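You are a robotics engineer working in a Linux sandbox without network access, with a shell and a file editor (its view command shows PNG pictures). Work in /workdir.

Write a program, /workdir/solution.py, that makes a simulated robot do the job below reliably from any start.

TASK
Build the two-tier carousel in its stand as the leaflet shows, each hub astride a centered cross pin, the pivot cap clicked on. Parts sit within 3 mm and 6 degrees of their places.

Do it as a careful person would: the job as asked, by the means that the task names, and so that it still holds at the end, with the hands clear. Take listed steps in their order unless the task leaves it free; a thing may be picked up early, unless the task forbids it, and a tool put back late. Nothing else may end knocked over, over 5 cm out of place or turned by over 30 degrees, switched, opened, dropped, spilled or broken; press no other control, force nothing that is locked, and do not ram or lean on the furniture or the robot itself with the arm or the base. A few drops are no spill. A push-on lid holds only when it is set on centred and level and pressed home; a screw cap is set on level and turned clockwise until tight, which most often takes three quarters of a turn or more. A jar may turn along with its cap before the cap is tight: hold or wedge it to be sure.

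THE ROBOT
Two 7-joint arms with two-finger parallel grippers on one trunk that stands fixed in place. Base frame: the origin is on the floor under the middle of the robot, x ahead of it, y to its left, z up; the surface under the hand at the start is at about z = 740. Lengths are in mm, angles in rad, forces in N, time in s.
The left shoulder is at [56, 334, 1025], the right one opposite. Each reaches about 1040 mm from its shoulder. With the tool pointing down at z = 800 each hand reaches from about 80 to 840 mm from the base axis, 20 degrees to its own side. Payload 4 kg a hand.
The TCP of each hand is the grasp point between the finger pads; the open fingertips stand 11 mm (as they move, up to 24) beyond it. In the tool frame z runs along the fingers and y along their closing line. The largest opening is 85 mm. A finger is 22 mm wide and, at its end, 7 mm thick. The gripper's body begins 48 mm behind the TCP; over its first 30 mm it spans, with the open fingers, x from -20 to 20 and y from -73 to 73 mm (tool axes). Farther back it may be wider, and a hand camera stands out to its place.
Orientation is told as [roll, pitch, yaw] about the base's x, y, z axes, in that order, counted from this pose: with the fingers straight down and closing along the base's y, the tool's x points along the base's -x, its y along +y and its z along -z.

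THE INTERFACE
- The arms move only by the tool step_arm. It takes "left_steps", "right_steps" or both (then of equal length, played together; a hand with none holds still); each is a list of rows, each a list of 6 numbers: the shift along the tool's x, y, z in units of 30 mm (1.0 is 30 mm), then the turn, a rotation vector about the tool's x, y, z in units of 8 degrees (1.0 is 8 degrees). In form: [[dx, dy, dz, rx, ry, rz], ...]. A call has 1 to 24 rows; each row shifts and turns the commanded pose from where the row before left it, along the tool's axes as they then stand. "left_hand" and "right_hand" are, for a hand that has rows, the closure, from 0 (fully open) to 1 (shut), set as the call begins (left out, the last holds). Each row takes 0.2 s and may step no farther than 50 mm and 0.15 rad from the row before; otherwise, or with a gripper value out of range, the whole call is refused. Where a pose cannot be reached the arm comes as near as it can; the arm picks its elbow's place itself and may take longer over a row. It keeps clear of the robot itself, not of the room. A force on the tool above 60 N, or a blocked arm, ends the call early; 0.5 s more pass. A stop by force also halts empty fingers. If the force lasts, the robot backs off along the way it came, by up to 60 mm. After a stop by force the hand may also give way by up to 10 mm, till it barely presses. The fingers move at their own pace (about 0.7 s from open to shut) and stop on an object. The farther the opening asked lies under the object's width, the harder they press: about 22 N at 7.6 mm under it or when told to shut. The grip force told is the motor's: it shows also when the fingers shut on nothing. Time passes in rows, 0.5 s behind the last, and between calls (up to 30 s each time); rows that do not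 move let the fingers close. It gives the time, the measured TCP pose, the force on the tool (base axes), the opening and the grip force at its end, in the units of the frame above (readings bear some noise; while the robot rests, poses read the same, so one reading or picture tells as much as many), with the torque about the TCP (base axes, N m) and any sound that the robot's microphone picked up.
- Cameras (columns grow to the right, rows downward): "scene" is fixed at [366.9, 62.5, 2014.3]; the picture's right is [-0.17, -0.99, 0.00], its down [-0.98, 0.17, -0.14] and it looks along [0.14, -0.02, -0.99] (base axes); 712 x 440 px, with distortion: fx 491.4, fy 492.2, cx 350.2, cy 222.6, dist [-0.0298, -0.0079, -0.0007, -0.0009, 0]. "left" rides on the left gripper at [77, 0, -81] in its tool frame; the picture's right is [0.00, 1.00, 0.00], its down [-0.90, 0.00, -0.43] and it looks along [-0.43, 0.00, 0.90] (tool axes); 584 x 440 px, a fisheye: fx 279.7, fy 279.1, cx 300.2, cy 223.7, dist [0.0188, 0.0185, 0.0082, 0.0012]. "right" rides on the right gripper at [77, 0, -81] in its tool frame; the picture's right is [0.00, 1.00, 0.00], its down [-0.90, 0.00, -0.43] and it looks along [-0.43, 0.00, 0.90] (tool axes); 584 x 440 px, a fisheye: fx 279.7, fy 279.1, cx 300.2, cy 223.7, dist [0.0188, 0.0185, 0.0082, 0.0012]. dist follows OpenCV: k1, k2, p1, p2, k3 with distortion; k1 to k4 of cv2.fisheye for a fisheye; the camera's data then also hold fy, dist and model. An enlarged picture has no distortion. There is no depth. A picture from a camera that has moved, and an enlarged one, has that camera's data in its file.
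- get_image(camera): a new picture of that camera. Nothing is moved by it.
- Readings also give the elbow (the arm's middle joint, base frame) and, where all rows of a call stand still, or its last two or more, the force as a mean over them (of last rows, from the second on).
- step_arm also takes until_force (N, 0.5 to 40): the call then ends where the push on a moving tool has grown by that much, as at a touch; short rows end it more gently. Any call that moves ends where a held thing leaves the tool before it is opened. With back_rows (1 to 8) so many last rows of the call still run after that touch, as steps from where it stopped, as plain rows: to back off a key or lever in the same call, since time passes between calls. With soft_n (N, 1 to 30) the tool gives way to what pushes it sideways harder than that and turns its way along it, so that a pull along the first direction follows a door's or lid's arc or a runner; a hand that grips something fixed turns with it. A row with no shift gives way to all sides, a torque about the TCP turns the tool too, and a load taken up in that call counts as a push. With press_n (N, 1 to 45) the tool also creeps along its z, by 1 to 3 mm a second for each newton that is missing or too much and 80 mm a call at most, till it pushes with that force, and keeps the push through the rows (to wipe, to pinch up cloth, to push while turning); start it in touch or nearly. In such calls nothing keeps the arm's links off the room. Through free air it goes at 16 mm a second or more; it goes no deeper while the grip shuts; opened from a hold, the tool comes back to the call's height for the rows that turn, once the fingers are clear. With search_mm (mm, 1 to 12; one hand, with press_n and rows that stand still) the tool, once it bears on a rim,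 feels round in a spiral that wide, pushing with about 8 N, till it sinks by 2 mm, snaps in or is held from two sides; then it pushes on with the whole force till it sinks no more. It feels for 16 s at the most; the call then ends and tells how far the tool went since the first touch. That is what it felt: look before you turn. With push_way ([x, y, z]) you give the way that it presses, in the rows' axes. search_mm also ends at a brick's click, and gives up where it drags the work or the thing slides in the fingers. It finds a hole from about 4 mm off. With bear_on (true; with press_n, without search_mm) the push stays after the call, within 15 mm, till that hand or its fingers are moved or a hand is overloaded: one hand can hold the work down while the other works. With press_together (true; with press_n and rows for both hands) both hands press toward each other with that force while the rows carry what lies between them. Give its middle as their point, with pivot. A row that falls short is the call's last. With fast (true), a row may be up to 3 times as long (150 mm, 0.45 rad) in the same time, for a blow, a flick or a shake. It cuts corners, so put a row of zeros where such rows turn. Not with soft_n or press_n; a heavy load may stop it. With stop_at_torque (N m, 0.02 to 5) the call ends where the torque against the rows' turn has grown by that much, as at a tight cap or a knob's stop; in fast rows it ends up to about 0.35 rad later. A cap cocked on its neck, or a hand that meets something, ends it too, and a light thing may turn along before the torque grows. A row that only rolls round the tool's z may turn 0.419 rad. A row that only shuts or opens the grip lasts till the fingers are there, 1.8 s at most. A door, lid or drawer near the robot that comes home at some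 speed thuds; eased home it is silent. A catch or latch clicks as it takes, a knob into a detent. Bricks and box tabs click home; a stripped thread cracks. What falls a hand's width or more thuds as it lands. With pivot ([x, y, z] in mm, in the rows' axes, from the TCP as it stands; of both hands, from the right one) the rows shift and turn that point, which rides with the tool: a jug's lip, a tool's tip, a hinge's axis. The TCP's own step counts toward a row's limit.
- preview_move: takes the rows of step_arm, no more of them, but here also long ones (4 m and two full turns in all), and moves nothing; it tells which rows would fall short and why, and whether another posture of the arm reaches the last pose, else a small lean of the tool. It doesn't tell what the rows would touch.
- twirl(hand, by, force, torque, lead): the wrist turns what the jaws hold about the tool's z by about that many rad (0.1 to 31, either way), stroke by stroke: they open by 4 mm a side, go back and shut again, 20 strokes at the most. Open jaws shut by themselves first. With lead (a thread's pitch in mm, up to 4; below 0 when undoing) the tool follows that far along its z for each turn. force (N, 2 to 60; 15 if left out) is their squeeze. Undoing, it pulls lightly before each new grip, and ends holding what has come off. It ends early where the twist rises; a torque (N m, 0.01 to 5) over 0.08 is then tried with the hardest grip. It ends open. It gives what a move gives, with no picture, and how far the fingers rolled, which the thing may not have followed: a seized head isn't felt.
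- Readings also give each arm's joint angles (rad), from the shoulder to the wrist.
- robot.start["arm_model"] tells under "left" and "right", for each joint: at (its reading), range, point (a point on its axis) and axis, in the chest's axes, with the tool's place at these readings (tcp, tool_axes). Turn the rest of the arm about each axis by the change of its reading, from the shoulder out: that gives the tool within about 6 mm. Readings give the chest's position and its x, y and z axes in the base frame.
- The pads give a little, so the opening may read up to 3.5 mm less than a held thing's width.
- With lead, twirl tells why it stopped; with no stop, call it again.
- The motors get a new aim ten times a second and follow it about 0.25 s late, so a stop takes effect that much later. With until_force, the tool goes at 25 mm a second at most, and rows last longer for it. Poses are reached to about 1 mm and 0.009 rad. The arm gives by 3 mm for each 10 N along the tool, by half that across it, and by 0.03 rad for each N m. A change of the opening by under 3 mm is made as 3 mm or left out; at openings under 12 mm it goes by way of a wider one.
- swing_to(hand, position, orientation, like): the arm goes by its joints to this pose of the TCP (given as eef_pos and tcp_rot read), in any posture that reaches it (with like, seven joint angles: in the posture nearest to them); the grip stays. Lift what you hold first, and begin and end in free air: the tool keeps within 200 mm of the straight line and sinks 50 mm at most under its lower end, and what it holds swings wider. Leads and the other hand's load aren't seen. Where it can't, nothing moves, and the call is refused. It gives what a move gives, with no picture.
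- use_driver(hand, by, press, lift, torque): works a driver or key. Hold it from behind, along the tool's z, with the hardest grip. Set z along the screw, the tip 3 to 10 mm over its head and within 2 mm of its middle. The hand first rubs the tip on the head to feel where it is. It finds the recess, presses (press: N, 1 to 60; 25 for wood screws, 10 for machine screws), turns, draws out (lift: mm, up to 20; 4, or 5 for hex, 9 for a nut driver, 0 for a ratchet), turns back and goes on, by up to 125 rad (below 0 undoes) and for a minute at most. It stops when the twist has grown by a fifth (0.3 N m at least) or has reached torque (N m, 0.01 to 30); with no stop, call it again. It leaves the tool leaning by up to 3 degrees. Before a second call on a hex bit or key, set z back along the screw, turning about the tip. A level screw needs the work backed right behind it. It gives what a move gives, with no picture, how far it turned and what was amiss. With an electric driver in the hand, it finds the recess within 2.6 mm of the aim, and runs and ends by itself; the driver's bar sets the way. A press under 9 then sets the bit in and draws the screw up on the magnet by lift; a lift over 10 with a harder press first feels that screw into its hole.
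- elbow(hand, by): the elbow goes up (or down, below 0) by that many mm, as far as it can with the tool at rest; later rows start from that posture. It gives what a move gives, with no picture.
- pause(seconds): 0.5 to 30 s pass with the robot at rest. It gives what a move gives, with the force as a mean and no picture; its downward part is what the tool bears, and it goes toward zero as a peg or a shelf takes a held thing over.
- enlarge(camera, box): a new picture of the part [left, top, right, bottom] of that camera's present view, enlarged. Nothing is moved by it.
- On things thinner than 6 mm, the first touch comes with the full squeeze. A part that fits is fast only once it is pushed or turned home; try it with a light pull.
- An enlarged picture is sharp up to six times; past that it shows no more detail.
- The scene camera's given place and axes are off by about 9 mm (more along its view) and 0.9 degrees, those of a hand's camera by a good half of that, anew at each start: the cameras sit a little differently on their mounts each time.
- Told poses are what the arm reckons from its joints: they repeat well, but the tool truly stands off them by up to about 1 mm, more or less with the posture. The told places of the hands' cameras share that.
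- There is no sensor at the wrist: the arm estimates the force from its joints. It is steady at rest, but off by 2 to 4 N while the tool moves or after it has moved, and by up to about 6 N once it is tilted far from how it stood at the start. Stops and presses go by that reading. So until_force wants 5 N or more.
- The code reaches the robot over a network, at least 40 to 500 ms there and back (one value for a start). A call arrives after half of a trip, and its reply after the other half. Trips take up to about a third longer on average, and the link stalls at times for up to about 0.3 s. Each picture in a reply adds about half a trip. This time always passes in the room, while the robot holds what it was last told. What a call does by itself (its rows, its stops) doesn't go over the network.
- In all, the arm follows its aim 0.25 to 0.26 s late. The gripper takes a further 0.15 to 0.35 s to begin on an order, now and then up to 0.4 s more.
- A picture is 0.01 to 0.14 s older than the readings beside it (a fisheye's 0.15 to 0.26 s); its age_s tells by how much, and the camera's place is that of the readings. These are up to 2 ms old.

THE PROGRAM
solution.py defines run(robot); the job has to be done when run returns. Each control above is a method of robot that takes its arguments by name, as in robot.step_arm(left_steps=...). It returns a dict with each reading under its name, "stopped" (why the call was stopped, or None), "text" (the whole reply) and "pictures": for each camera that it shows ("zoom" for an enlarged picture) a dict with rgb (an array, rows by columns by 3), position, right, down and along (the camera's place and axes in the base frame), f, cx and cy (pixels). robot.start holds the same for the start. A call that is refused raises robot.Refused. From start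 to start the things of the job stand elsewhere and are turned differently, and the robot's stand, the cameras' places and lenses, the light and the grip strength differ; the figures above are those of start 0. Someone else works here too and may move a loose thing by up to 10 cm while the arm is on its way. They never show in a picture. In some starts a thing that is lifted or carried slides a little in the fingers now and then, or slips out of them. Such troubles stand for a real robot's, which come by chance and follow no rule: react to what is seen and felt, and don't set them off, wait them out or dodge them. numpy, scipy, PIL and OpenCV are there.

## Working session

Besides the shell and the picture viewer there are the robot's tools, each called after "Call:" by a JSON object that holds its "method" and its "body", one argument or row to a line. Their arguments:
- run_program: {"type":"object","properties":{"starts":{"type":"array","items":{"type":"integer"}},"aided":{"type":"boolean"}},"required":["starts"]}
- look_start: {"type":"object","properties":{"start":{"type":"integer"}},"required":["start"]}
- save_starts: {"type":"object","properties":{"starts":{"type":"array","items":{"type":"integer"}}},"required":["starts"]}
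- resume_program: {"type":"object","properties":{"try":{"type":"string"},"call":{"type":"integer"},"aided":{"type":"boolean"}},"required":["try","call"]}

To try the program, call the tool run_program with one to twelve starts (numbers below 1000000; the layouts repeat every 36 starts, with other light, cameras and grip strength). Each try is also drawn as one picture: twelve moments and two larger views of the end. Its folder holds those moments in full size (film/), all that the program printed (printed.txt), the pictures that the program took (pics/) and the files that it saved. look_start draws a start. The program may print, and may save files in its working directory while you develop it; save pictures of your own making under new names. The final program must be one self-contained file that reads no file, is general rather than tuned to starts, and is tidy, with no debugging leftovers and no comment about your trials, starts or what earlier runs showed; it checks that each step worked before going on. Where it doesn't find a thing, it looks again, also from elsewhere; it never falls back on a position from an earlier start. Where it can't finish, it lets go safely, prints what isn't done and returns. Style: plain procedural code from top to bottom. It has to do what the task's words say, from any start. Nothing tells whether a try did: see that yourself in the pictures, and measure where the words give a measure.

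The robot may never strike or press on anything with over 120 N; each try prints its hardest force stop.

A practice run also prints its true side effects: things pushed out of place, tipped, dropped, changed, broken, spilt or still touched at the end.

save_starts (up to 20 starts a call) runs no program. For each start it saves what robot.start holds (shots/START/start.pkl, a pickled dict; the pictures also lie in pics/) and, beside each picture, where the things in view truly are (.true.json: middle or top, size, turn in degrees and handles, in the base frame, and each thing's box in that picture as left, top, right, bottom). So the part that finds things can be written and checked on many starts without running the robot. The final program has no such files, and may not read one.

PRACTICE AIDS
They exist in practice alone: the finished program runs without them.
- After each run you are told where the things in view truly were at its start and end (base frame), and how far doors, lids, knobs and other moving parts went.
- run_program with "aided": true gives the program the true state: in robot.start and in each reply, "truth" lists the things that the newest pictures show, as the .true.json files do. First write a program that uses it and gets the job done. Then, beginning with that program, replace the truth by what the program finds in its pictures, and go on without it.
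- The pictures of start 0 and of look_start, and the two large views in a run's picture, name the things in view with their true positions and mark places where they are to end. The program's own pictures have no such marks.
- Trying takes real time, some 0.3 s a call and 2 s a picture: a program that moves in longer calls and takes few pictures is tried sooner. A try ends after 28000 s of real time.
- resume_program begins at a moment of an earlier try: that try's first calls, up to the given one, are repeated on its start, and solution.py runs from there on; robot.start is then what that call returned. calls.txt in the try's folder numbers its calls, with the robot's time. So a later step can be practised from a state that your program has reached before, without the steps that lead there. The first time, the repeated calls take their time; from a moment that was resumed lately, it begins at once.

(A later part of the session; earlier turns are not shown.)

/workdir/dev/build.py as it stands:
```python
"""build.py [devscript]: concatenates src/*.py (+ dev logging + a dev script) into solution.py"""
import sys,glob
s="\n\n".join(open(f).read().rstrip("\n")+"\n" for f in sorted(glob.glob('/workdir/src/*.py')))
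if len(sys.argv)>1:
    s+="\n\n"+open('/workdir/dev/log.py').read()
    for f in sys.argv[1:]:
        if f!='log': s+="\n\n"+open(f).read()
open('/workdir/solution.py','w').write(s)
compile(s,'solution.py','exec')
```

Call:
{"method": "run_program", "body": {
  "starts": [108,111,113,116,118,121]
}}

```text
start 108: the program ran to its end; ended at 4636 s after 5459 calls; force stops 0; side effects: car pin2 on the floor; picture: runs/034_start108/film.png
truly, at the start (base frame, mm): carousel stand middle [530.0, 46.0, 768.0], turned 164.0 degrees; carousel pole middle [823.0, -237.0, 781.0], turned 3.0 degrees; cross pin middle [723.0, -421.0, 775.0], turned -87.0 degrees; tray hub middle [731.0, -125.0, 778.0], turned -87.0 degrees; carousel tray middle [481.0, 442.0, 753.0], turned -121.0 degrees; tray partition middle [765.0, 486.0, 771.0], turned 0.0 degrees; tray partition middle [765.0, 450.0, 771.0], turned 0.0 degrees; tray partition middle [765.0, 414.0, 771.0], turned 0.0 degrees; tray partition middle [765.0, 378.0, 771.0], turned 0.0 degrees; retaining collar middle [740.0, -271.0, 769.0], turned -87.0 degrees; cross pin middle [763.0, -418.0, 775.0], turned -87.0 degrees; tray hub middle [736.0, -197.0, 778.0], turned -87.0 degrees; carousel tray middle [481.0, -360.0, 753.0], turned 20.0 degrees; tray partition middle [765.0, 342.0, 771.0], turned 0.0 degrees; tray partition middle [765.0, 306.0, 771.0], turned 0.0 degrees; tray partition middle [765.0, 270.0, 771.0], turned 0.0 degrees
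truly, at the end (base frame, mm): carousel stand middle [531.0, 46.0, 768.0], turned 164.0 degrees; carousel pole middle [531.0, 46.0, 913.0], turned 164.0 degrees; cross pin middle [531.0, 45.0, 835.0], turned 165.0 degrees; tray hub middle [531.0, 46.0, 849.0], turned -105.0 degrees; carousel tray middle [531.0, 46.0, 860.0], turned -105.0 degrees; tray partition middle [456.0, 67.0, 876.0], turned -15.0 degrees; tray partition middle [511.0, -30.0, 879.0], turned 75.0 degrees; tray partition middle [513.0, 134.0, 878.0], turned -13.0 degrees; tray partition middle [607.0, 26.0, 876.0], turned -15.0 degrees; retaining collar middle [608.0, -34.0, 873.0], turned -69.0 degrees; cross pin middle [217.0, -40.0, 3.0], turned -8.0 degrees; tray hub middle [736.0, -197.0, 778.0], turned -87.0 degrees; carousel tray middle [481.0, -360.0, 753.0], turned 20.0 degrees; tray partition middle [765.0, 338.0, 771.0], turned 0.0 degrees; tray partition middle [765.0, 302.0, 771.0], turned 0.0 degrees; tray partition middle [765.0, 266.0, 771.0], turned 0.0 degrees
DROP hub 1 [ 619.   10. 1069.]
   back in hand after 80 calls from ([603.0, 13.0, 776.0], 0)
DROP partition 1 [698. 273. 924.]
   back in hand after 61 calls from ([766.0, 228.0, 771.0], 0)
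DROP partition 3 [532. 156. 964.]
   back in hand after 73 calls from ([590.0, 329.0, 743.0], 90)
DROP collar 1 [ 631.  -55. 1048.]
FAILED collar 1 a collar is not to be found None
DROP pin 2 [ 540. -116. 1082.]
FAILED pin 2 the pin 2 could not be fitted ([791.0, 256.0, 779.0], 89)
DROP cap [ 553.   38. 1109.]
FAILED cap a cap is not to be found ([811.0, 295.0, 801.0], 77)

start 111: the program ran to its end; ended at 3307 s after 3676 calls; force stops 0; side effects: none; picture: runs/034_start111/film.png
truly, at the start (base frame, mm): carousel stand middle [470.0, -72.0, 768.0], turned -153.0 degrees; carousel pole middle [836.0, -303.0, 781.0], turned -1.0 degrees; cross pin middle [722.0, -478.0, 775.0], turned -91.0 degrees; tray hub middle [754.0, -184.0, 778.0], turned -91.0 degrees; carousel tray middle [489.0, 381.0, 753.0], turned -100.0 degrees; tray partition middle [765.0, 386.0, 771.0], turned 0.0 degrees; tray partition middle [765.0, 350.0, 771.0], turned 0.0 degrees; tray partition middle [765.0, 314.0, 771.0], turned 0.0 degrees; tray partition middle [765.0, 278.0, 771.0], turned 0.0 degrees; retaining collar middle [751.0, -331.0, 769.0], turned -91.0 degrees; cross pin middle [762.0, -479.0, 775.0], turned -91.0 degrees; tray hub middle [752.0, -257.0, 778.0], turned -91.0 degrees; carousel tray middle [496.0, -409.0, 753.0], turned 27.0 degrees; tray partition middle [765.0, 242.0, 771.0], turned 0.0 degrees; tray partition middle [765.0, 206.0, 771.0], turned 0.0 degrees; tray partition middle [765.0, 170.0, 771.0], turned 0.0 degrees
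truly, at the end (base frame, mm): carousel stand middle [471.0, -74.0, 768.0], turned -153.0 degrees; carousel pole middle [471.0, -74.0, 913.0], turned 117.0 degrees; cross pin middle [472.0, -74.0, 835.0], turned -63.0 degrees; tray hub middle [472.0, -74.0, 849.0], turned -63.0 degrees; carousel tray middle [472.0, -73.0, 860.0], turned 27.0 degrees; tray partition middle [508.0, -145.0, 876.0], turned -63.0 degrees; tray partition middle [437.0, -3.0, 876.0], turned -63.0 degrees; tray partition middle [543.0, -38.0, 875.0], turned -153.0 degrees; tray partition middle [402.0, -109.0, 878.0], turned 27.0 degrees; retaining collar middle [472.0, -74.0, 910.0], turned -124.0 degrees; cross pin middle [471.0, -74.0, 975.0], turned 117.0 degrees; tray hub middle [822.0, 92.0, 767.0], turned -140.0 degrees; carousel tray middle [496.0, -409.0, 753.0], turned 27.0 degrees; tray partition middle [765.0, 242.0, 771.0], turned 0.0 degrees; tray partition middle [765.0, 206.0, 771.0], turned 0.0 degrees; tray partition middle [765.0, 170.0, 771.0], turned 0.0 degrees
DROP partition 1 [696. 103. 924.]
   back in hand after 68 calls from ([723.0, 47.0, 741.0], 89)
DROP collar 1 [ 664. -177. 1013.]
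   back in hand after 125 calls from ([643.0, -106.0, 740.0], 0)
DROP pin 2 [ 716. -200.  941.]
   back in hand after 65 calls from ([622.0, -171.0, 738.0], 82)
DROP hub 2 [ 798. -107. 1016.]
FAILED hub 2 a hub is not to be found None
DROP cap [ 788. -313. 1007.]
   back in hand after 57 calls from ([777.0, -292.0, 760.0], 0)
DROP cap [ 641. -240. 1064.]
FAILED cap the cap could not be fitted ([525.0, -167.0, 762.0], 129)

start 113: the program ran to its end; ended at 3674 s after 3674 calls; force stops 0; side effects: none; picture: runs/034_start113/film.png
truly, at the start (base frame, mm): carousel stand middle [424.0, 64.0, 768.0], turned 91.0 degrees; carousel pole middle [775.0, -262.0, 781.0], turned 0.0 degrees; cross pin middle [665.0, -440.0, 775.0], turned -90.0 degrees; tray hub middle [690.0, -145.0, 778.0], turned -90.0 degrees; carousel tray middle [404.0, 404.0, 753.0], turned -37.0 degrees; tray partition middle [715.0, 436.0, 771.0], turned 0.0 degrees; tray partition middle [715.0, 400.0, 771.0], turned 0.0 degrees; tray partition middle [715.0, 364.0, 771.0], turned 0.0 degrees; tray partition middle [715.0, 328.0, 771.0], turned 0.0 degrees; retaining collar middle [690.0, -292.0, 769.0], turned -90.0 degrees; cross pin middle [705.0, -440.0, 775.0], turned -90.0 degrees; tray hub middle [690.0, -218.0, 778.0], turned -90.0 degrees; carousel tray middle [414.0, -407.0, 753.0], turned -109.0 degrees; tray partition middle [715.0, 292.0, 771.0], turned 0.0 degrees; tray partition middle [715.0, 256.0, 771.0], turned 0.0 degrees; tray partition middle [715.0, 220.0, 771.0], turned 0.0 degrees
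truly, at the end (base frame, mm): carousel stand middle [424.0, 64.0, 768.0], turned 91.0 degrees; carousel pole middle [424.0, 64.0, 913.0], turned -179.0 degrees; cross pin middle [419.0, -83.0, 743.0], turned -34.0 degrees; tray hub middle [424.0, 64.0, 849.0], turned -89.0 degrees; carousel tray middle [424.0, 63.0, 860.0], turned 1.0 degrees; tray partition middle [599.0, 346.0, 754.0], turned 21.0 degrees; tray partition middle [425.0, -16.0, 876.0], turned 91.0 degrees; tray partition middle [344.0, 61.0, 876.0], turned -179.0 degrees; tray partition middle [422.0, 142.0, 877.0], turned 91.0 degrees; retaining collar middle [372.0, 31.0, 860.0], turned -22.0 degrees; cross pin middle [424.0, 64.0, 835.0], turned 1.0 degrees; tray hub middle [690.0, -218.0, 778.0], turned -90.0 degrees; carousel tray middle [414.0, -407.0, 753.0], turned -109.0 degrees; tray partition middle [715.0, 288.0, 771.0], turned 0.0 degrees; tray partition middle [715.0, 251.0, 771.0], turned 0.0 degrees; tray partition middle [503.0, 65.0, 876.0], turned 1.0 degrees
DROP pin 1 [437. -89. 978.]
FAILED pin 1 a pin is not to be found None
DROP hub 1 [ 709. -106.  955.]
   back in hand after 104 calls from ([668.0, 123.0, 739.0], 0)
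DROP partition 1 [675. 345. 898.]
   back in hand after 44 calls from ([715.0, 324.0, 771.0], 0)
DROP collar 1 [ 441.   25. 1134.]
FAILED collar 1 a collar is not to be found None
DROP cap [ 748. -271.  948.]
   back in hand after 120 calls from ([764.0, -215.0, 781.0], 129)
DROP cap [620. 121. 954.]
   back in hand after 1012 calls from ([360.0, 356.0, 753.0], 90)

start 116: the program ran to its end; ended at 6383 s after 3670 calls; force stops 0; side effects: none; picture: runs/034_start116/film.png
truly, at the start (base frame, mm): carousel stand middle [333.0, -160.0, 768.0], turned 5.0 degrees; carousel pole middle [657.0, -441.0, 781.0], turned -2.0 degrees; cross pin middle [541.0, -615.0, 775.0], turned -92.0 degrees; tray hub middle [576.0, -321.0, 778.0], turned -92.0 degrees; carousel tray middle [342.0, 200.0, 753.0], turned -170.0 degrees; tray partition middle [621.0, 286.0, 771.0], turned -2.0 degrees; tray partition middle [620.0, 250.0, 771.0], turned -2.0 degrees; tray partition middle [619.0, 214.0, 771.0], turned -2.0 degrees; tray partition middle [617.0, 178.0, 771.0], turned -2.0 degrees; retaining collar middle [571.0, -468.0, 769.0], turned -92.0 degrees; cross pin middle [581.0, -616.0, 775.0], turned -92.0 degrees; tray hub middle [573.0, -394.0, 778.0], turned -92.0 degrees; carousel tray middle [354.0, -420.0, 753.0], turned 87.0 degrees; tray partition middle [616.0, 142.0, 771.0], turned -2.0 degrees; tray partition middle [615.0, 106.0, 771.0], turned -2.0 degrees; tray partition middle [614.0, 70.0, 771.0], turned -2.0 degrees
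truly, at the end (base frame, mm): carousel stand middle [334.0, -160.0, 768.0], turned 5.0 degrees; carousel pole middle [333.0, -160.0, 913.0], turned -85.0 degrees; cross pin middle [333.0, -159.0, 835.0], turned -86.0 degrees; tray hub middle [333.0, -160.0, 849.0], turned -176.0 degrees; carousel tray middle [334.0, -160.0, 860.0], turned 4.0 degrees; tray partition middle [340.0, -238.0, 876.0], turned -86.0 degrees; tray partition middle [328.0, -82.0, 876.0], turned 94.0 degrees; tray partition middle [413.0, -154.0, 1015.0], turned 4.0 degrees; tray partition middle [255.0, -166.0, 877.0], turned -176.0 degrees; retaining collar middle [414.0, 248.0, 749.0], turned -86.0 degrees; cross pin middle [334.0, -160.0, 975.0], turned 94.0 degrees; tray hub middle [334.0, -160.0, 989.0], turned 94.0 degrees; carousel tray middle [334.0, -160.0, 1000.0], turned -86.0 degrees; tray partition middle [329.0, -80.0, 1016.0], turned 94.0 degrees; tray partition middle [340.0, -240.0, 1016.0], turned -86.0 degrees; tray partition middle [414.0, -154.0, 875.0], turned 4.0 degrees
DROP hub 1 [ 411. -331. 1040.]
   back in hand after 209 calls from ([343.0, -334.0, 743.0], 0)
DROP partition 3 [568.  67. 909.]
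   back in hand after 39 calls from ([614.0, 73.0, 771.0], 0)
DROP collar 1 [ 568. -429.  902.]
FAILED collar 1 the collar 1 could not be fitted ([370.0, -711.0, 744.0], 179)
DROP pin 2 [ 625. -474.  919.]
   back in hand after 51 calls from ([626.0, -454.0, 762.0], 93)
DROP hub 2 [ 429. -294. 1108.]
   back in hand after 205 calls from ([455.0, -440.0, 743.0], 0)
DROP tray 2 [ 530. -530. 1063.]
   back in hand after 41 calls from ([510.0, -554.0, 769.0], 12)
DROP partition 6 [ 514.  -39. 1045.]
   back in hand after 72 calls from ([522.0, -11.0, 742.0], 90)
DROP collar 2 [ 558. -439.  965.]
FAILED collar 2 the collar 2 could not be fitted ([549.0, -422.0, 765.0], 179)
DROP cap [ 636. -458.  957.]
   back in hand after 114 calls from ([612.0, -330.0, 774.0], 90)

start 118: the program ran to its end; ended at 7370 s after 7520 calls; force stops 0; side effects: none; picture: runs/034_start118/film.png
truly, at the start (base frame, mm): carousel stand middle [508.0, -75.0, 768.0], turned 68.0 degrees; carousel pole middle [825.0, -312.0, 781.0], turned 0.0 degrees; cross pin middle [715.0, -490.0, 775.0], turned -90.0 degrees; tray hub middle [740.0, -195.0, 778.0], turned -90.0 degrees; carousel tray middle [491.0, 281.0, 753.0], turned 0.0 degrees; tray partition middle [784.0, 382.0, 771.0], turned -5.0 degrees; tray partition middle [781.0, 346.0, 771.0], turned -5.0 degrees; tray partition middle [778.0, 310.0, 771.0], turned -5.0 degrees; tray partition middle [774.0, 274.0, 771.0], turned -5.0 degrees; retaining collar middle [740.0, -342.0, 769.0], turned -90.0 degrees; cross pin middle [755.0, -490.0, 775.0], turned -90.0 degrees; tray hub middle [740.0, -268.0, 778.0], turned -90.0 degrees; carousel tray middle [494.0, -466.0, 753.0], turned 68.0 degrees;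 tray partition middle [771.0, 238.0, 771.0], turned -5.0 degrees; tray partition middle [768.0, 202.0, 771.0], turned -5.0 degrees; tray partition middle [765.0, 167.0, 771.0], turned -5.0 degrees
truly, at the end (base frame, mm): carousel stand middle [509.0, -75.0, 768.0], turned 68.0 degrees; carousel pole middle [509.0, -75.0, 913.0], turned 158.0 degrees; cross pin middle [508.0, -75.0, 835.0], turned -22.0 degrees; tray hub middle [509.0, -75.0, 849.0], turned -21.0 degrees; carousel tray middle [508.0, -76.0, 860.0], turned -111.0 degrees; tray partition middle [581.0, -105.0, 877.0], turned -21.0 degrees; tray partition middle [435.0, -48.0, 876.0], turned -21.0 degrees; tray partition middle [537.0, -3.0, 879.0], turned 69.0 degrees; tray partition middle [480.0, -149.0, 874.0], turned -111.0 degrees; retaining collar middle [538.0, -184.0, 869.0], turned -105.0 degrees; cross pin middle [732.0, 31.0, 743.0], turned 164.0 degrees; tray hub middle [740.0, -268.0, 778.0], turned -90.0 degrees; carousel tray middle [494.0, -466.0, 753.0], turned 68.0 degrees; tray partition middle [771.0, 238.0, 771.0], turned -5.0 degrees; tray partition middle [768.0, 202.0, 771.0], turned -5.0 degrees; tray partition middle [765.0, 167.0, 771.0], turned -5.0 degrees
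DROP partition 3 [695. 142. 904.]
   back in hand after 65 calls from ([618.0, 106.0, 741.0], 90)
DROP collar 1 [ 526. -118. 1131.]
FAILED collar 1 a collar is not to be found None
DROP pin 2 [ 770.   -0. 1093.]
FAILED pin 2 the pin 2 could not be fitted ([793.0, 140.0, 781.0], 92)
DROP cap [ 816. -469.  892.]
   back in hand after 281 calls from ([779.0, -563.0, 755.0], 78)
DROP cap [ 539. -133. 1112.]
FAILED cap a cap is not to be found ([767.0, 219.0, 813.0], 99)

start 121: the program ran to its end; ended at 3579 s after 2735 calls; force stops 0; side effects: none; picture: runs/034_start121/film.png
truly, at the start (base frame, mm): carousel stand middle [489.0, -69.0, 768.0], turned 82.0 degrees; carousel pole middle [805.0, -275.0, 781.0], turned 6.0 degrees; cross pin middle [715.0, -463.0, 775.0], turned -84.0 degrees; tray hub middle [708.0, -167.0, 778.0], turned -84.0 degrees; carousel tray middle [489.0, 298.0, 753.0], turned 116.0 degrees; tray partition middle [765.0, 436.0, 771.0], turned 0.0 degrees; tray partition middle [765.0, 400.0, 771.0], turned 0.0 degrees; tray partition middle [765.0, 364.0, 771.0], turned 0.0 degrees; tray partition middle [765.0, 328.0, 771.0], turned 0.0 degrees; retaining collar middle [724.0, -314.0, 769.0], turned -84.0 degrees; cross pin middle [755.0, -459.0, 775.0], turned -84.0 degrees; tray hub middle [716.0, -240.0, 778.0], turned -84.0 degrees; carousel tray middle [471.0, -363.0, 753.0], turned 5.0 degrees; tray partition middle [765.0, 292.0, 771.0], turned 0.0 degrees; tray partition middle [765.0, 256.0, 771.0], turned 0.0 degrees; tray partition middle [765.0, 220.0, 771.0], turned 0.0 degrees
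truly, at the end (base frame, mm): carousel stand middle [489.0, -69.0, 768.0], turned 82.0 degrees; carousel pole middle [489.0, -69.0, 913.0], turned 172.0 degrees; cross pin middle [489.0, -69.0, 835.0], turned -8.0 degrees; tray hub middle [489.0, -69.0, 849.0], turned 172.0 degrees; carousel tray middle [488.0, -70.0, 860.0], turned 172.0 degrees; tray partition middle [410.0, -60.0, 876.0], turned -8.0 degrees; tray partition middle [567.0, -82.0, 876.0], turned -8.0 degrees; tray partition middle [478.0, -149.0, 874.0], turned -98.0 degrees; tray partition middle [499.0, 7.0, 879.0], turned -98.0 degrees; retaining collar middle [553.0, -148.0, 858.0], turned -66.0 degrees; cross pin middle [413.0, -165.0, 851.0], turned 161.0 degrees; tray hub middle [716.0, -240.0, 778.0], turned -84.0 degrees; carousel tray middle [471.0, -363.0, 753.0], turned 5.0 degrees; tray partition middle [765.0, 292.0, 771.0], turned 0.0 degrees; tray partition middle [765.0, 256.0, 771.0], turned 0.0 degrees; tray partition middle [765.0, 220.0, 771.0], turned 0.0 degrees
DROP hub 1 [ 667. -138.  961.]
   back in hand after 147 calls from ([662.0, -47.0, 777.0], 180)
DROP tray 1 [468. 187. 943.]
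   back in hand after 29 calls from ([469.0, 181.0, 740.0], 1)
DROP collar 1 [ 576. -172. 1081.]
FAILED collar 1 a collar is not to be found None
DROP pin 2 [ 471. -132. 1110.]
FAILED pin 2 a pin is not to be found None
DROP cap [ 837. -344.  920.]
FAILED cap the cap could not be fitted ([927.0, -326.0, 754.0], 90)
```

```bash
cd /workdir && python3 dev/build.py log && ls runs | grep 034 && for s in 108 111 113 116 118 121; do echo "--- $s"; grep -E "^DROP|^REFOUND|^PRINT|confirmed True|SLIP" runs/034_start$s/log.txt | cut -c1-130 | uniq -c | head -70; done
```

```text
034_start108
034_start111
034_start113
034_start116
034_start118
034_start121
--- 108
      1   #193 t275 SLIP in swing_to the pin 1 slipped out of the fingers [484.1  -85.76 953.05] rpy [86.9  -1.05 51.06] stopped (right ha
      1 PRINT Trouble: the pin 1 slipped out of the fingers.
      1    confirmed True
      1 REFOUND pin 1 [ 510.54 -102.43  743.12] rpy [90.81 -0.01 48.55]
      1 DROP hub 1 [ 618.65    9.63 1069.12] rpy [-0.04  2.7  81.49]
      1 PRINT Trouble: the hub 1 slipped (induced).
      1    confirmed True
      1 REFOUND hub 1 [603.37  13.42 776.07] rpy [-0.03  0.21 84.28]
      1 DROP partition 1 [698.42 272.88 924.08] rpy [  8.66   7.11 -62.36]
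      1 PRINT Trouble: the partition 1 slipped (induced).
      1    confirmed True
      1 REFOUND partition 1 [589.28 329.64 740.71] rpy [91.22  0.82 66.21]
      1 PRINT Trouble: neither hand can take the partition 1 to its place.
      1    confirmed True
      1 REFOUND partition 1 [765.53 228.45 770.84] rpy [ 0.32 -0.19 -0.09]
      1 DROP partition 3 [532.3  155.87 964.1 ] rpy [  0.     0.23 -10.81]
      1 PRINT Trouble: the partition 3 slipped (induced).
      1    confirmed True
      1 REFOUND partition 3 [589.97 329.05 742.78] rpy [89.64 -1.32 65.29]
      1 DROP collar 1 [ 631.46  -54.77 1048.29] rpy [  -2.23    0.95 -174.14]
      1 PRINT Trouble: the collar 1 slipped (induced).
      1 DROP pin 2 [ 540.08 -116.11 1082.25] rpy [87.15  5.62 44.73]
      1 PRINT Trouble: the pin 2 slipped (induced).
      1    confirmed True
      1 REFOUND pin 2 [723.25 267.51 778.02] rpy [89.56  0.14 98.47]
      1 PRINT Trouble: the pin 2 is not where it was.
      1    confirmed True
      1 REFOUND pin 2 [802.11 261.86 776.3 ] rpy [90.43 -0.09 91.33]
      1 PRINT Trouble: neither hand can take the pin 2 to its place.
      1    confirmed True
      1 REFOUND pin 2 [789.35 260.37 778.69] rpy [89.48  0.   90.24]
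      1 PRINT Trouble: neither hand can take the pin 2 to its place.
      1    confirmed True
      1 REFOUND pin 2 [734.08 265.08 760.6 ] rpy [92.2   0.28 90.98]
      1 PRINT Trouble: the pin 2 is not where it was.
      1    confirmed True
      1 REFOUND pin 2 [737.87 269.2  775.36] rpy [88.98  0.64 88.87]
      1 PRINT Trouble: the pin 2 is not where it was.
      1    confirmed True
      1 REFOUND pin 2 [792.61 297.27 777.64] rpy [89.8  -1.34 90.13]
      1 PRINT Trouble: the pin 2 is not where it was.
      1    confirmed True
      1 REFOUND pin 2 [733.55 265.48 758.76] rpy [93.06  0.74 91.21]
      1 PRINT Trouble: neither hand can take the pin 2 to its place.
      1    confirmed True
      1 REFOUND pin 2 [804.43 272.47 775.25] rpy [90.56 -0.12 88.64]
      1 PRINT Trouble: the pin 2 is not where it was.
      1    confirmed True
      1 REFOUND pin 2 [734.81 264.2  761.58] rpy [92.93  0.28 91.03]
      1 PRINT Trouble: the pin 2 is not where it was.
      1    confirmed True
      1 REFOUND pin 2 [727.32 267.36 743.3 ] rpy [89.76 -0.83 90.16]
      1 PRINT Trouble: neither hand can take the pin 2 to its place.
      1    confirmed True
      1 REFOUND pin 2 [804.52 264.69 762.9 ] rpy [89.72 -0.02 90.29]
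      1 PRINT Trouble: neither hand can take the pin 2 to its place.
      1    confirmed True
      1 REFOUND pin 2 [739.62 267.67 774.24] rpy [89.51  0.14 99.68]
      1 PRINT Trouble: the pin 2 is not where it was.
      1    confirmed True
      1 REFOUND pin 2 [804.68 264.57 763.74] rpy [89.68 -0.05 90.04]
      1 PRINT Trouble: the pin 2 is not where it was.
      1    confirmed True
      1 REFOUND pin 2 [804.3  307.37 773.74] rpy [89.1   0.03 90.24]
      1 PRINT Trouble: the pin 2 is not where it was.
      1    confirmed True
      1 REFOUND pin 2 [791.43 256.37 779.  ] rpy [88.94 -0.03 90.08]
      1 PRINT Trouble: neither hand can take the pin 2 to its place.
      1 DROP cap [ 552.72   37.7  1108.63] rpy [   0.21   -0.06 -154.71]
      1 PRINT Trouble: the cap slipped (induced).
--- 111
      1 DROP partition 1 [696.32 103.43 924.  ] rpy [ -0.8    0.23 -18.01]
      1 PRINT Trouble: the partition 1 slipped (induced).
      1    confirmed True
      1 REFOUND partition 1 [722.99  46.65 740.88] rpy [ 88.69   0.13 166.48]
      1 DROP collar 1 [ 664.18 -176.65 1013.08] rpy [ -2.33  -1.58 126.81]
      1 PRINT Trouble: the collar 1 slipped (induced).
      1    confirmed True
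      1 REFOUND collar 1 [ 642.52 -106.45  744.24] rpy [179.7    0.04  91.67]
      1 PRINT Trouble: neither hand can take the collar 1 to its place.
      1    confirmed True
      1 REFOUND collar 1 [ 642.57 -106.32  743.64] rpy [-179.83   -0.11  171.89]
      1 PRINT Trouble: neither hand can take the collar 1 to its place.
      1    confirmed True
      1 REFOUND collar 1 [ 642.64 -106.49  740.04] rpy [-0.25  0.07 91.67]
      1 DROP pin 2 [ 716.27 -200.46  941.23] rpy [  89.39    0.23 -168.17]
      1 PRINT Trouble: the pin 2 slipped (induced).
      1    confirmed True
      1 REFOUND pin 2 [ 621.55 -170.91  738.15] rpy [82.21  0.26  2.38]
      1   #896 t1073 SLIP in swing_to the pin 2 slipped out of the fingers [ 623.57 -168.8   821.74] rpy [90.17  0.17 -0.92] stopped (righ
      1 PRINT Trouble: the pin 2 slipped out of the fingers.
      1 DROP hub 2 [ 797.51 -106.86 1015.98] rpy [  -7.18   19.2  -145.2 ]
      1 PRINT Trouble: the hub 2 slipped (induced).
      1 DROP cap [ 788.05 -313.06 1006.76] rpy [-0.4  -0.08 50.66]
      1 PRINT Trouble: the cap slipped (induced).
      1    confirmed True
      1 REFOUND cap [ 777.05 -291.96  760.1 ] rpy [  0.02   0.   171.89]
      1 DROP cap [ 640.5  -239.8  1063.76] rpy [  -0.91    0.16 -174.31]
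      1 PRINT Trouble: the cap slipped (induced).
      1    confirmed True
      1 REFOUND cap [ 524.82 -166.68  761.4 ] rpy [128.81   0.29 -50.51]
      1 PRINT Trouble: neither hand can take the cap to its place.
      1    confirmed True
      1 REFOUND cap [ 525.2  -167.49  762.01] rpy [128.81  -0.44 -51.05]
      1 PRINT Trouble: neither hand can take the cap to its place.
      1    confirmed True
      1 REFOUND cap [ 525.27 -167.67  762.21] rpy [128.76  -0.53 -51.05]
      1 PRINT Trouble: neither hand can take the cap to its place.
      1    confirmed True
      1 REFOUND cap [ 525.2  -167.77  762.24] rpy [128.71  -0.42 -50.89]
      1 PRINT Trouble: neither hand can take the cap to its place.
      1    confirmed True
      1 REFOUND cap [ 525.05 -167.14  761.97] rpy [128.78  -0.34 -50.98]
      1 PRINT Trouble: neither hand can take the cap to its place.
      1    confirmed True
      1 REFOUND cap [ 525.21 -167.27  761.78] rpy [128.77  -0.39 -51.  ]
      1 PRINT Trouble: neither hand can take the cap to its place.
      1    confirmed True
      1 REFOUND cap [ 524.88 -166.58  761.44] rpy [128.81  -0.25 -51.06]
      1 PRINT Trouble: neither hand can take the cap to its place.
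      1    confirmed True
      1 REFOUND cap [ 524.98 -166.87  761.6 ] rpy [128.82  -0.27 -51.02]
      1 PRINT Trouble: neither hand can take the cap to its place.
      1    confirmed True
      1 REFOUND cap [ 524.91 -166.96  761.62] rpy [128.87  -0.4  -51.17]
      1 PRINT Trouble: neither hand can take the cap to its place.
      1    confirmed True
      1 REFOUND cap [ 524.97 -166.72  761.52] rpy [128.83  -0.37 -51.14]
      1 PRINT Trouble: neither hand can take the cap to its place.
      1    confirmed True
      1 REFOUND cap [ 524.97 -167.03  761.85] rpy [128.88  -0.31 -51.04]
      1 PRINT Trouble: neither hand can take the cap to its place.
      1    confirmed True
      1 REFOUND cap [ 525.08 -167.04  761.62] rpy [128.82  -0.35 -51.  ]
      1 PRINT Trouble: neither hand can take the cap to its place.
      1    confirmed True
      1 REFOUND cap [ 524.97 -167.    761.79] rpy [128.77  -0.34 -50.99]
      1 PRINT Trouble: neither hand can take the cap to its place.
      1    confirmed True
      1 REFOUND cap [ 525.02 -167.03  761.89] rpy [128.85  -0.36 -51.08]
      1 PRINT Trouble: neither hand can take the cap to its place.
--- 113
      1 DROP pin 1 [437.44 -88.89 977.53] rpy [85.67 -2.06 55.94]
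      1 PRINT Trouble: the pin 1 slipped (induced).
      1 DROP hub 1 [ 708.61 -105.89  954.56] rpy [ -7.     6.46 178.42]
      1 PRINT Trouble: the hub 1 slipped (induced).
      1    confirmed True
      1 REFOUND hub 1 [668.14 123.35 739.33] rpy [-0.13 -0.14 74.95]
      1 DROP partition 1 [674.59 345.12 898.27] rpy [ 0.4  -0.29 16.19]
      1 PRINT Trouble: the partition 1 slipped (induced).
      1    confirmed True
      1 REFOUND partition 1 [714.52 324.2  771.01] rpy [ 0.13  0.05 -0.11]
      1 PRINT Trouble: the partition 4 is not where it was.
      1    confirmed True
      1 REFOUND partition 4 [729.64 214.57 775.67] rpy [-8.98  7.75  2.59]
      1 DROP collar 1 [ 440.76   25.07 1134.  ] rpy [  -0.32    0.08 -119.94]
      1 PRINT Trouble: the collar 1 slipped (induced).
      1 DROP cap [ 747.71 -271.23  947.79] rpy [  0.7    0.35 167.76]
      1 PRINT Trouble: the cap slipped (induced).
      1    confirmed True
      1 REFOUND cap [ 763.55 -215.16  781.27] rpy [128.74   0.   150.23]
      1 DROP cap [620.13 120.81 953.86] rpy [ 49.67  66.16 156.94]
      1 PRINT Trouble: the cap slipped (induced).
      1    confirmed True
      1 REFOUND cap [360.39 356.33 753.1 ] rpy [89.86  0.   44.34]
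--- 116
      1 DROP hub 1 [ 411.   -331.03 1039.87] rpy [ 0.13 -0.29 89.99]
      1 PRINT Trouble: the hub 1 slipped (induced).
      1    confirmed True
      1 REFOUND hub 1 [ 343.48 -333.62  743.29] rpy [  0.13   0.05 106.98]
      1 DROP partition 3 [567.72  66.52 909.02] rpy [  -0.17    0.46 -179.47]
      1 PRINT Trouble: the partition 3 slipped (induced).
      1    confirmed True
      1 REFOUND partition 3 [613.98  72.6  770.73] rpy [  0.01   0.02 178.12]
      1 DROP collar 1 [ 568.31 -428.62  902.26] rpy [ -2.41   0.78 157.02]
      1 PRINT Trouble: the collar 1 slipped (induced).
      1    confirmed True
      1 REFOUND collar 1 [ 505.43 -509.12  755.78] rpy [156.12   6.31 102.65]
      1 PRINT Trouble: the fingers missed the collar 1.
      1 PRINT Trouble: the collar 1 is not where it was.
      1    confirmed True
      1 REFOUND collar 1 [ 370.31 -710.59  743.81] rpy [-179.8     0.65   11.45]
     13 PRINT Trouble: the fingers missed the collar 1.
      1 DROP pin 2 [ 625.07 -473.61  918.58] rpy [83.4  -5.52 15.03]
      1 PRINT Trouble: the pin 2 slipped (induced).
      1    confirmed True
      1 REFOUND pin 2 [ 626.49 -454.31  761.81] rpy [93.16 -0.   12.35]
      1 DROP hub 2 [ 428.58 -293.68 1108.21] rpy [-0.3   0.17 89.51]
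      1 PRINT Trouble: the hub 2 slipped (induced).
      1    confirmed True
      1 REFOUND hub 2 [ 454.58 -439.92  743.31] rpy [ -0.07   0.14 134.4 ]
      1 DROP tray 2 [ 529.5  -530.36 1062.6 ] rpy [  3.58  22.   139.98]
      1 PRINT Trouble: the tray 2 slipped (induced).
      1    confirmed True
      1 REFOUND tray 2 [ 509.59 -553.99  768.94] rpy [   8.38    8.72 -142.89]
      1 DROP partition 6 [ 513.75  -39.23 1044.76] rpy [ -0.28  -1.32 139.07]
      1 PRINT Trouble: the partition 6 slipped (induced).
      1    confirmed True
      1 REFOUND partition 6 [522.47 -11.29 741.93] rpy [ 89.58   0.65 132.56]
      1 PRINT Trouble: the partition 7 is not where it was.
      1    confirmed True
      1 REFOUND partition 7 [612.87  33.24 770.69] rpy [ -5.48   0.12 178.07]
      1 PRINT Trouble: the fingers missed the partition 7.
      2 PRINT Trouble: the fingers met something at the partition 7.
      1 PRINT Trouble: the partition 7 is no longer under the fingers.
      1    confirmed True
      1 REFOUND partition 7 [589.8   34.4  774.62] rpy [ 5.86  0.35 -2.12]
      1 PRINT Trouble: the fingers missed the partition 7.
      1 PRINT Trouble: the partition 7 is no longer under the fingers.
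      1    confirmed True
      1 REFOUND partition 7 [613.8   29.91 771.82] rpy [-0.26  0.07 -1.94]
      5 PRINT Trouble: the fingers met something at the partition 7.
      1 PRINT Trouble: the partition 8 is not where it was.
      1    confirmed True
      1 REFOUND partition 8 [566.58  49.76 762.56] rpy [89.55 -0.49 -3.29]
      1 DROP collar 2 [ 557.81 -438.67  965.49] rpy [-0.01  0.19 50.69]
      1 PRINT Trouble: the collar 2 slipped (induced).
      1    confirmed True
      1 REFOUND collar 2 [ 549.49 -422.09  765.4 ] rpy [179.98  -0.63   0.  ]
     15 PRINT Trouble: the fingers missed the collar 2.
      1 DROP cap [ 636.32 -458.22  957.28] rpy [-1.39 -2.36 57.52]
      1 PRINT Trouble: the cap slipped (induced).
      1    confirmed True
      1 REFOUND cap [ 611.79 -329.66  773.58] rpy [90.21 -0.   13.62]
      1 PRINT Trouble: the fingers met something at the cap.
--- 118
      1 PRINT Trouble: the hub 1 is not where it was.
      1    confirmed True
      1 REFOUND hub 1 [ 769.44 -191.18  759.08] rpy [  0.13   0.1  179.52]
      1 DROP partition 3 [695.08 141.89 903.74] rpy [ -0.85  -5.96 127.64]
      1 PRINT Trouble: the partition 3 slipped (induced).
      1    confirmed True
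      1 REFOUND partition 3 [618.01 105.68 740.88] rpy [89.93 -0.74 52.06]
      1 DROP collar 1 [ 526.25 -117.74 1131.15] rpy [  -0.09   -0.33 -127.21]
      1 PRINT Trouble: the collar 1 slipped (induced).
      1 DROP pin 2 [ 769.9    -0.31 1092.55] rpy [ 90.58 -38.28  48.47]
      1 PRINT Trouble: the pin 2 slipped (induced).
      1    confirmed True
      1 REFOUND pin 2 [730.9   28.05 744.49] rpy [90.2   0.   74.06]
      1 PRINT Trouble: the pin 2 is not where it was.
      1    confirmed True
      1 REFOUND pin 2 [785.22 137.58 776.78] rpy [88.76 -0.15 84.01]
      1 PRINT Trouble: neither hand can take the pin 2 to its place.
      1    confirmed True
      1 REFOUND pin 2 [728.23 142.32 768.2 ] rpy [89.71 -0.   84.85]
      1 PRINT Trouble: the pin 2 is not where it was.
      1    confirmed True
      1 REFOUND pin 2 [740.61 133.32 820.1 ] rpy [88.64  0.03 84.13]
      1 PRINT Trouble: the pin 2 is not where it was.
      1    confirmed True
      1 REFOUND pin 2 [785.67 128.18 821.29] rpy [88.17  0.02 84.24]
      1 PRINT Trouble: the pin 2 is not where it was.
      1    confirmed True
      1 REFOUND pin 2 [731.12  27.79 744.17] rpy [88.17 -0.01 73.76]
      1 PRINT Trouble: the pin 2 is not where it was.
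      1    confirmed True
      1 REFOUND pin 2 [789.12 140.16 780.26] rpy [89.86  0.33 84.44]
      1 PRINT Trouble: neither hand can take the pin 2 to its place.
      1    confirmed True
      1 REFOUND pin 2 [786.04 132.62 776.04] rpy [89.59 -0.91 84.45]
      1 PRINT Trouble: the pin 2 is not where it was.
      1    confirmed True
      1 REFOUND pin 2 [731.15  27.92 744.19] rpy [88.03 -0.02 73.7 ]
      1 PRINT Trouble: the pin 2 is not where it was.
      1    confirmed True
      1 REFOUND pin 2 [731.03  28.12 744.54] rpy [87.84  0.01 73.66]
      1 PRINT Trouble: the pin 2 is not where it was.
      1    confirmed True
      1 REFOUND pin 2 [792.49 137.29 774.16] rpy [89.67 -0.19 84.48]
      1 PRINT Trouble: neither hand can take the pin 2 to its place.
      1    confirmed True
      1 REFOUND pin 2 [780.5  149.78 736.46] rpy [86.18  0.09 82.57]
      1 PRINT Trouble: neither hand can take the pin 2 to its place.
      1    confirmed True
      1 REFOUND pin 2 [719.   155.28 735.67] rpy [94.65  0.23 85.44]
      1 PRINT Trouble: neither hand can take the pin 2 to its place.
      1    confirmed True
      1 REFOUND pin 2 [780.82 150.44 737.14] rpy [86.15  0.11 82.47]
      1 PRINT Trouble: neither hand can take the pin 2 to its place.
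      1    confirmed True
      1 REFOUND pin 2 [793.39 139.91 781.  ] rpy [91.94  1.51 84.92]
      1 PRINT Trouble: neither hand can take the pin 2 to its place.
      1 DROP cap [ 816.3  -469.21  892.14] rpy [  0.41   0.54 150.77]
      1 PRINT Trouble: the cap slipped (induced).
      1    confirmed True
      1 REFOUND cap [ 779.19 -563.09  754.57] rpy [  78.08   -0.38 -162.17]
      1 DROP cap [ 539.12 -133.1  1112.04] rpy [   3.55   -0.72 -159.12]
      1 PRINT Trouble: the cap slipped (induced).
      1    confirmed True
      1 REFOUND cap [746.86 236.01 793.36] rpy [71.57 -1.85 -4.83]
      1 PRINT Trouble: the cap is not where it was.
      1    confirmed True
      1 REFOUND cap [763.76 216.32 758.85] rpy [ 73.96  -1.39 175.25]
      1 PRINT Trouble: neither hand can take the cap to its place.
      1    confirmed True
      1 REFOUND cap [758.43 214.66 785.97] rpy [94.93  2.51 -5.58]
--- 121
      1 DROP hub 1 [ 667.4  -137.67  960.66] rpy [   0.8     0.22 -178.  ]
      1 PRINT Trouble: the hub 1 slipped (induced).
      1    confirmed True
      1 REFOUND hub 1 [662.21 -47.05 776.95] rpy [-179.75   -0.38 -153.55]
      1 DROP tray 1 [468.46 187.29 943.37] rpy [  -5.22   24.32 -179.67]
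      1 PRINT Trouble: the tray 1 slipped (induced).
      1    confirmed True
      1 REFOUND tray 1 [468.93 180.93 740.11] rpy [   0.7    -0.49 -177.92]
      1 DROP collar 1 [ 575.86 -171.99 1080.84] rpy [  -1.28    0.98 -160.11]
      1 PRINT Trouble: the collar 1 slipped (induced).
      1 DROP pin 2 [ 471.21 -132.06 1110.09] rpy [88.15 28.43 58.61]
      1 PRINT Trouble: the pin 2 slipped (induced).
      1 DROP cap [ 837.43 -344.25  920.5 ] rpy [-1.52 -7.26 54.62]
      1 PRINT Trouble: the cap slipped (induced).
      1    confirmed True
      1 REFOUND cap [ 926.66 -325.82  753.76] rpy [ 89.91   0.   -94.93]
      1 PRINT Trouble: neither hand can take the cap to its place.
      1    confirmed True
      1 REFOUND cap [ 926.86 -325.57  753.88] rpy [ 89.87   0.   -94.85]
      1 PRINT Trouble: neither hand can take the cap to its place.
      1    confirmed True
      1 REFOUND cap [ 926.95 -325.74  754.27] rpy [ 90.01  -0.   -95.01]
      1 PRINT Trouble: neither hand can take the cap to its place.
      1    confirmed True
      1 REFOUND cap [ 926.72 -325.61  753.49] rpy [ 89.88  -0.   -95.08]
      1 PRINT Trouble: neither hand can take the cap to its place.
      1    confirmed True
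      1 REFOUND cap [ 927.02 -325.68  753.66] rpy [ 89.88  -0.   -95.06]
      1 PRINT Trouble: neither hand can take the cap to its place.
      1    confirmed True
      1 REFOUND cap [ 926.79 -325.8   753.73] rpy [ 89.81  -0.   -95.01]
      1 PRINT Trouble: neither hand can take the cap to its place.
      1    confirmed True
      1 REFOUND cap [ 926.75 -325.73  754.55] rpy [ 90.01  -0.   -95.02]
      1 PRINT Trouble: neither hand can take the cap to its place.
      1    confirmed True
      1 REFOUND cap [ 926.8  -325.66  753.82] rpy [ 89.77   0.   -95.03]
      1 PRINT Trouble: neither hand can take the cap to its place.
      1    confirmed True
      1 REFOUND cap [ 926.71 -325.64  754.21] rpy [ 89.87   0.   -94.98]
      1 PRINT Trouble: neither hand can take the cap to its place.
      1    confirmed True
      1 REFOUND cap [ 926.72 -325.77  754.44] rpy [ 89.96  -0.   -95.  ]
      1 PRINT Trouble: neither hand can take the cap to its place.
      1    confirmed True
      1 REFOUND cap [ 926.88 -325.68  753.82] rpy [ 89.79   0.   -95.05]
      1 PRINT Trouble: neither hand can take the cap to its place.
      1    confirmed True
      1 REFOUND cap [ 926.94 -325.8   754.09] rpy [ 89.87  -0.   -95.04]
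      1 PRINT Trouble: neither hand can take the cap to its place.
      1    confirmed True
      1 REFOUND cap [ 926.74 -325.68  753.65] rpy [ 89.63  -0.   -94.97]
      1 PRINT Trouble: neither hand can take the cap to its place.
      1    confirmed True
      1 REFOUND cap [ 926.79 -325.69  753.93] rpy [ 90.29  -0.   -95.18]
      1 PRINT Trouble: neither hand can take the cap to its place.
      1    confirmed True
      1 REFOUND cap [ 926.91 -325.75  753.5 ] rpy [ 89.6   0.  -94.9]
      1 PRINT Trouble: neither hand can take the cap to its place.
```

```bash
cd /workdir && grep -A400 "^DROP pin 2" runs/034_start118/log.txt | grep -E "^>>|fit[0-9]|trace|confirm|REFOUND|TROUBLE|sightings.*\(" | cut -c1-170 | head -24; echo; grep -A2500 "^DROP pin 1" runs/034_start113/log.txt | grep -E "^>> conf|fit[0-9]|trace|confirmed|sightings.*\(|swing" | cut -c1-130 | head -24; echo; grep -A2500 "^DROP hub 2" runs/034_start111/log.txt | grep -E "^>> conf|confirmed|sightings.*\(\[8[0-4]" | cut -c1-150 | head -20; ls runs/034_start113 | grep s_trouble | head -3;  grep -B2 -A3 "^DROP pin 1" runs/034_start113/log.txt | cut -c1-100; grep -A3 "^DROP hub 2" runs/034_start111/log.txt | cut -c1-100; grep -A3 "^DROP cap" runs/034_start121/log.txt | cut -c1-100; grep SNAPSHOT runs/034_start121/log.txt | tail -3
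```

```text
>> refind pin 2
>> search
  sightings ['pin'] 743 tilt 90 [([731.0, 30.0], 0.43)]
  sightings ['pin'] 799 tilt 90 [([699.0, 104.0], np.float32(0.33))]
>> confirm pin 2 1 [731.28  30.45 742.88] rpy [90.06 -0.   75.01]
  trace True [730.85  29.68 742.17] rpy [87.59 -0.02 74.07]
   fit208 pin v[1246, 1249] s=0.33 d=[ 1.01 -1.23 -1.53  0.31  1.11  0.08] [731.87  28.44 740.64] rpy [88.74 -0.02 74.15] 0.2s
   confirmed False
>> confirm pin 2 1 [699.42 103.7  798.72] rpy [90.06  0.   94.13]
  trace True [734.37 141.12 785.98] rpy [90.66  0.06 84.8 ]
   fit209 pin v[1255, 1258] s=0.36 d=[-0.29  0.83  0.61  0.    0.05 -0.16] [734.08 141.95 786.58] rpy [90.71  0.06 84.64] 0.2s
   confirmed False
  sightings ['pin'] 763 tilt 90 [([721.0, 24.0], 0.32)]
  sightings ['pin'] 743 tilt 90 [([731.0, 30.0], 0.47)]
>> confirm pin 2 2 [730.87  30.49 743.09] rpy [89.97  0.   73.95]
  trace True [730.87  29.61 742.18] rpy [88.99  0.   73.94]
   fit210 pin v[1293, 1296] s=0.41 d=[ 0.02 -1.55  2.32  0.33  1.16  0.12] [730.9   28.05 744.49] rpy [90.2   0.   74.06] 0.2s
   fit211 pin v[1293, 1296] s=0.12 d=[ 0.05  1.85  0.11 -0.45  0.21 -0.08] [721.39  26.26 763.06] rpy [90.09  0.49 74.  ] 0.3s
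   confirmed True
REFOUND pin 2 [730.9   28.05 744.49] rpy [90.2   0.   74.06]
>> recover
>> fetch pin 2
>> hover pin 2
  trace True [731.4   29.43 741.71] rpy [78.3  -0.04 73.62]

  #167 t274 swing r n0  p[388.3, -98.3, 1075.3] F[-1.0, 1.3, -0.9] M[-0.24, -0.06, -0.15] w22.0 q[0.89 0.3  0.02 1.47 0.34 1.53 0.
  #168 t277 swing r n0  p[437.5, -89.0, 1040.1] F[0.1, 0.7, -0.4] M[-0.16, 0.03, -0.14] w22.0 q[ 0.59  0.34  0.04  1.46 -0.01  1.3
  sightings ['pin'] 743 tilt 90 [([419.0, -83.0], 0.32)]
  sightings ['pin'] 779 tilt 90 [([426.0, -82.0], 0.33)]
>> confirm pin 1 2 [426.45 -82.41 778.9 ] rpy [90.    0.   53.05]
  #238 t311 swing r n0  p[426.7, -82.0, 908.4] F[1.2, 0.9, 1.2] M[-0.03, 0.13, -0.07] w22.0 q[ 0.61  0.46  0.03  1.73 -0.01  0.95 
  trace True [418.79 -82.93 742.58] rpy [87.67  0.07 56.5 ]
   fit15 pin v[243, 246] s=0.31 d=[-0.3  -1.12  1.43  0.29  0.43 -0.11] [418.5  -84.05 744.01] rpy [88.19  0.06 56.39] 0.1s
   fit16 pin v[243, 246] s=0.33 d=[ 0.01 -0.25 -0.47  0.37  0.47  2.76] [419.34 -83.   742.42] rpy [90.59 -0.02 55.41] 0.3s
   confirmed False
  #247 t321 swing r n0  p[397.9, -179.6, 1040.5] F[1.1, 3.0, 0.6] M[-0.36, 0.24, -0.06] w22.0 q[ 0.47  0.16  0.06  1.7  -0.01  1.2
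  sightings ['pin'] 775 tilt 90 [([421.0, -90.0], 0.3)]
  sightings ['pin'] 763 tilt 90 [([422.0, -88.0], 0.33)]
  sightings ['pin'] 743 tilt 90 [([419.0, -83.0], 0.43)]
>> confirm pin 1 3 [419.32 -82.87 743.07] rpy [90.02  0.   55.85]
  #296 t347 swing r n0  p[419.2, -83.1, 872.3] F[0.3, -0.2, 0.4] M[-0.01, -0.02, 0.02] w22.0 q[ 0.61  0.5   0.01  1.8  -0.01  0.84
  trace True [419.04 -83.02 742.95] rpy [88.48  0.01 56.48]
   fit17 pin v[301, 304] s=0.34 d=[ 1.33 -0.24  0.8  -0.54 -0.77  0.63] [420.36 -83.26 743.75] rpy [87.54  0.04 57.11] 0.2s
   fit18 pin v[301, 304] s=0.18 d=[ 1.72  2.32  0.73 -0.8   0.2  -0.03] [424.12 -85.29 763.69] rpy [89.69  0.78 55.86] 0.2s
   fit19 pin v[301, 304] s=0.15 d=[ 3.24  0.52 -0.08 -0.08  1.53  0.06] [425.44 -89.15 774.88] rpy [91.21  0.92 55.99] 0.2s
   confirmed False
  #305 t360 swing r n0  p[299.6, -519.8, 1080.6] F[0.4, -0.3, -1.3] M[0.0, 0.05, -0.06] w22.0 q[-0.5  -0.01  0.17  1.76  0.    1.3
  #306 t364 swing l n0  p[379.8, 121.1, 1147.7] F[0.9, 0.1, -2.3] M[0.04, 0.17, 0.07] w85.3 q[ 0.65  0.12 -0.04  1.41  0.14  1.56 
  #307 t366 swing l n0  p[342.0, 1.0, 1034.1] F[0.0, 0.2, -1.2] M[-0.07, -0.14, 0.14] w85.3 q[ 1.03  0.23  0.07  1.65  0.16  1.15 

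>> confirm hub 2 3 [146.81 -98.48 787.99] rpy [90.  29.8 90. ]
   confirmed False
>> confirm hub 2 1 [140.74 -17.89 823.98] rpy [ 89.97 -29.8   86.49]
   confirmed False
>> confirm cap 12 [ 777.1  -292.18  760.03] rpy [  0.     0.   171.89]
   confirmed True
>> confirm cap 4 [ 525.13 -166.95  762.05] rpy [129.43  -0.   -50.26]
   confirmed True
>> confirm cap 6 [ 525.06 -167.94  761.96] rpy [129.46   0.01 -51.43]
   confirmed True
>> confirm cap 6 [ 524.96 -167.56  761.98] rpy [129.46   0.01 -51.51]
   confirmed True
>> confirm cap 6 [ 525.07 -167.64  761.99] rpy [129.46   0.01 -51.26]
   confirmed True
>> confirm cap 6 [ 524.92 -167.67  761.97] rpy [129.46   0.01 -51.27]
   confirmed True
>> confirm cap 5 [ 525.04 -167.65  761.97] rpy [129.46   0.01 -51.33]
   confirmed True
>> confirm cap 5 [ 525.18 -167.53  761.98] rpy [129.46   0.01 -51.28]
   confirmed True
s_trouble1.pkl
s_trouble2.pkl
s_trouble3.pkl
  #164 t268 swing r n0  p[494.5, -152.6, 1060.1] F[1.2, 1.7, -1.9] M[-0.3, 0.07, -0.39] w6.1 q[0.93 
  #165 t269 swing r n0  p[424.0, -80.5, 993.6] F[1.5, 1.2, -1.2] M[-0.22, -0.05, -0.19] w6.1 q[1.17 
DROP pin 1 [437.44 -88.89 977.53] rpy [85.67 -2.06 55.94]
  #166 t271 step_ r n4 {'right_hand': 0.7411764705882353} p[385.6, -67.8, 967.4] F[0.7, 1.6, -0.8] M
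     text: heard: thud
PRINT Trouble: the pin 1 slipped (induced).
DROP hub 2 [ 797.51 -106.86 1015.98] rpy [  -7.18   19.2  -145.2 ]
  #993 t1187 step_ r n4 {'right_hand': 0.4117647058823529} p[769.6, -95.7, 1090.0] F[1.4, -0.3, 1.5]
     text: heard: thud
PRINT Trouble: the hub 2 slipped (induced).
DROP cap [ 837.43 -344.25  920.5 ] rpy [-1.52 -7.26 54.62]
  #1778 t2447 step_ r n4 {'right_hand': 0.44705882352941173} p[820.1, -303.7, 973.4] F[0.4, 0.4, 1.2
     text: heard: thud
PRINT Trouble: the cap slipped (induced).
SNAPSHOT trouble15 call 2611
SNAPSHOT trouble16 call 2671
SNAPSHOT trouble17 call 2734
```

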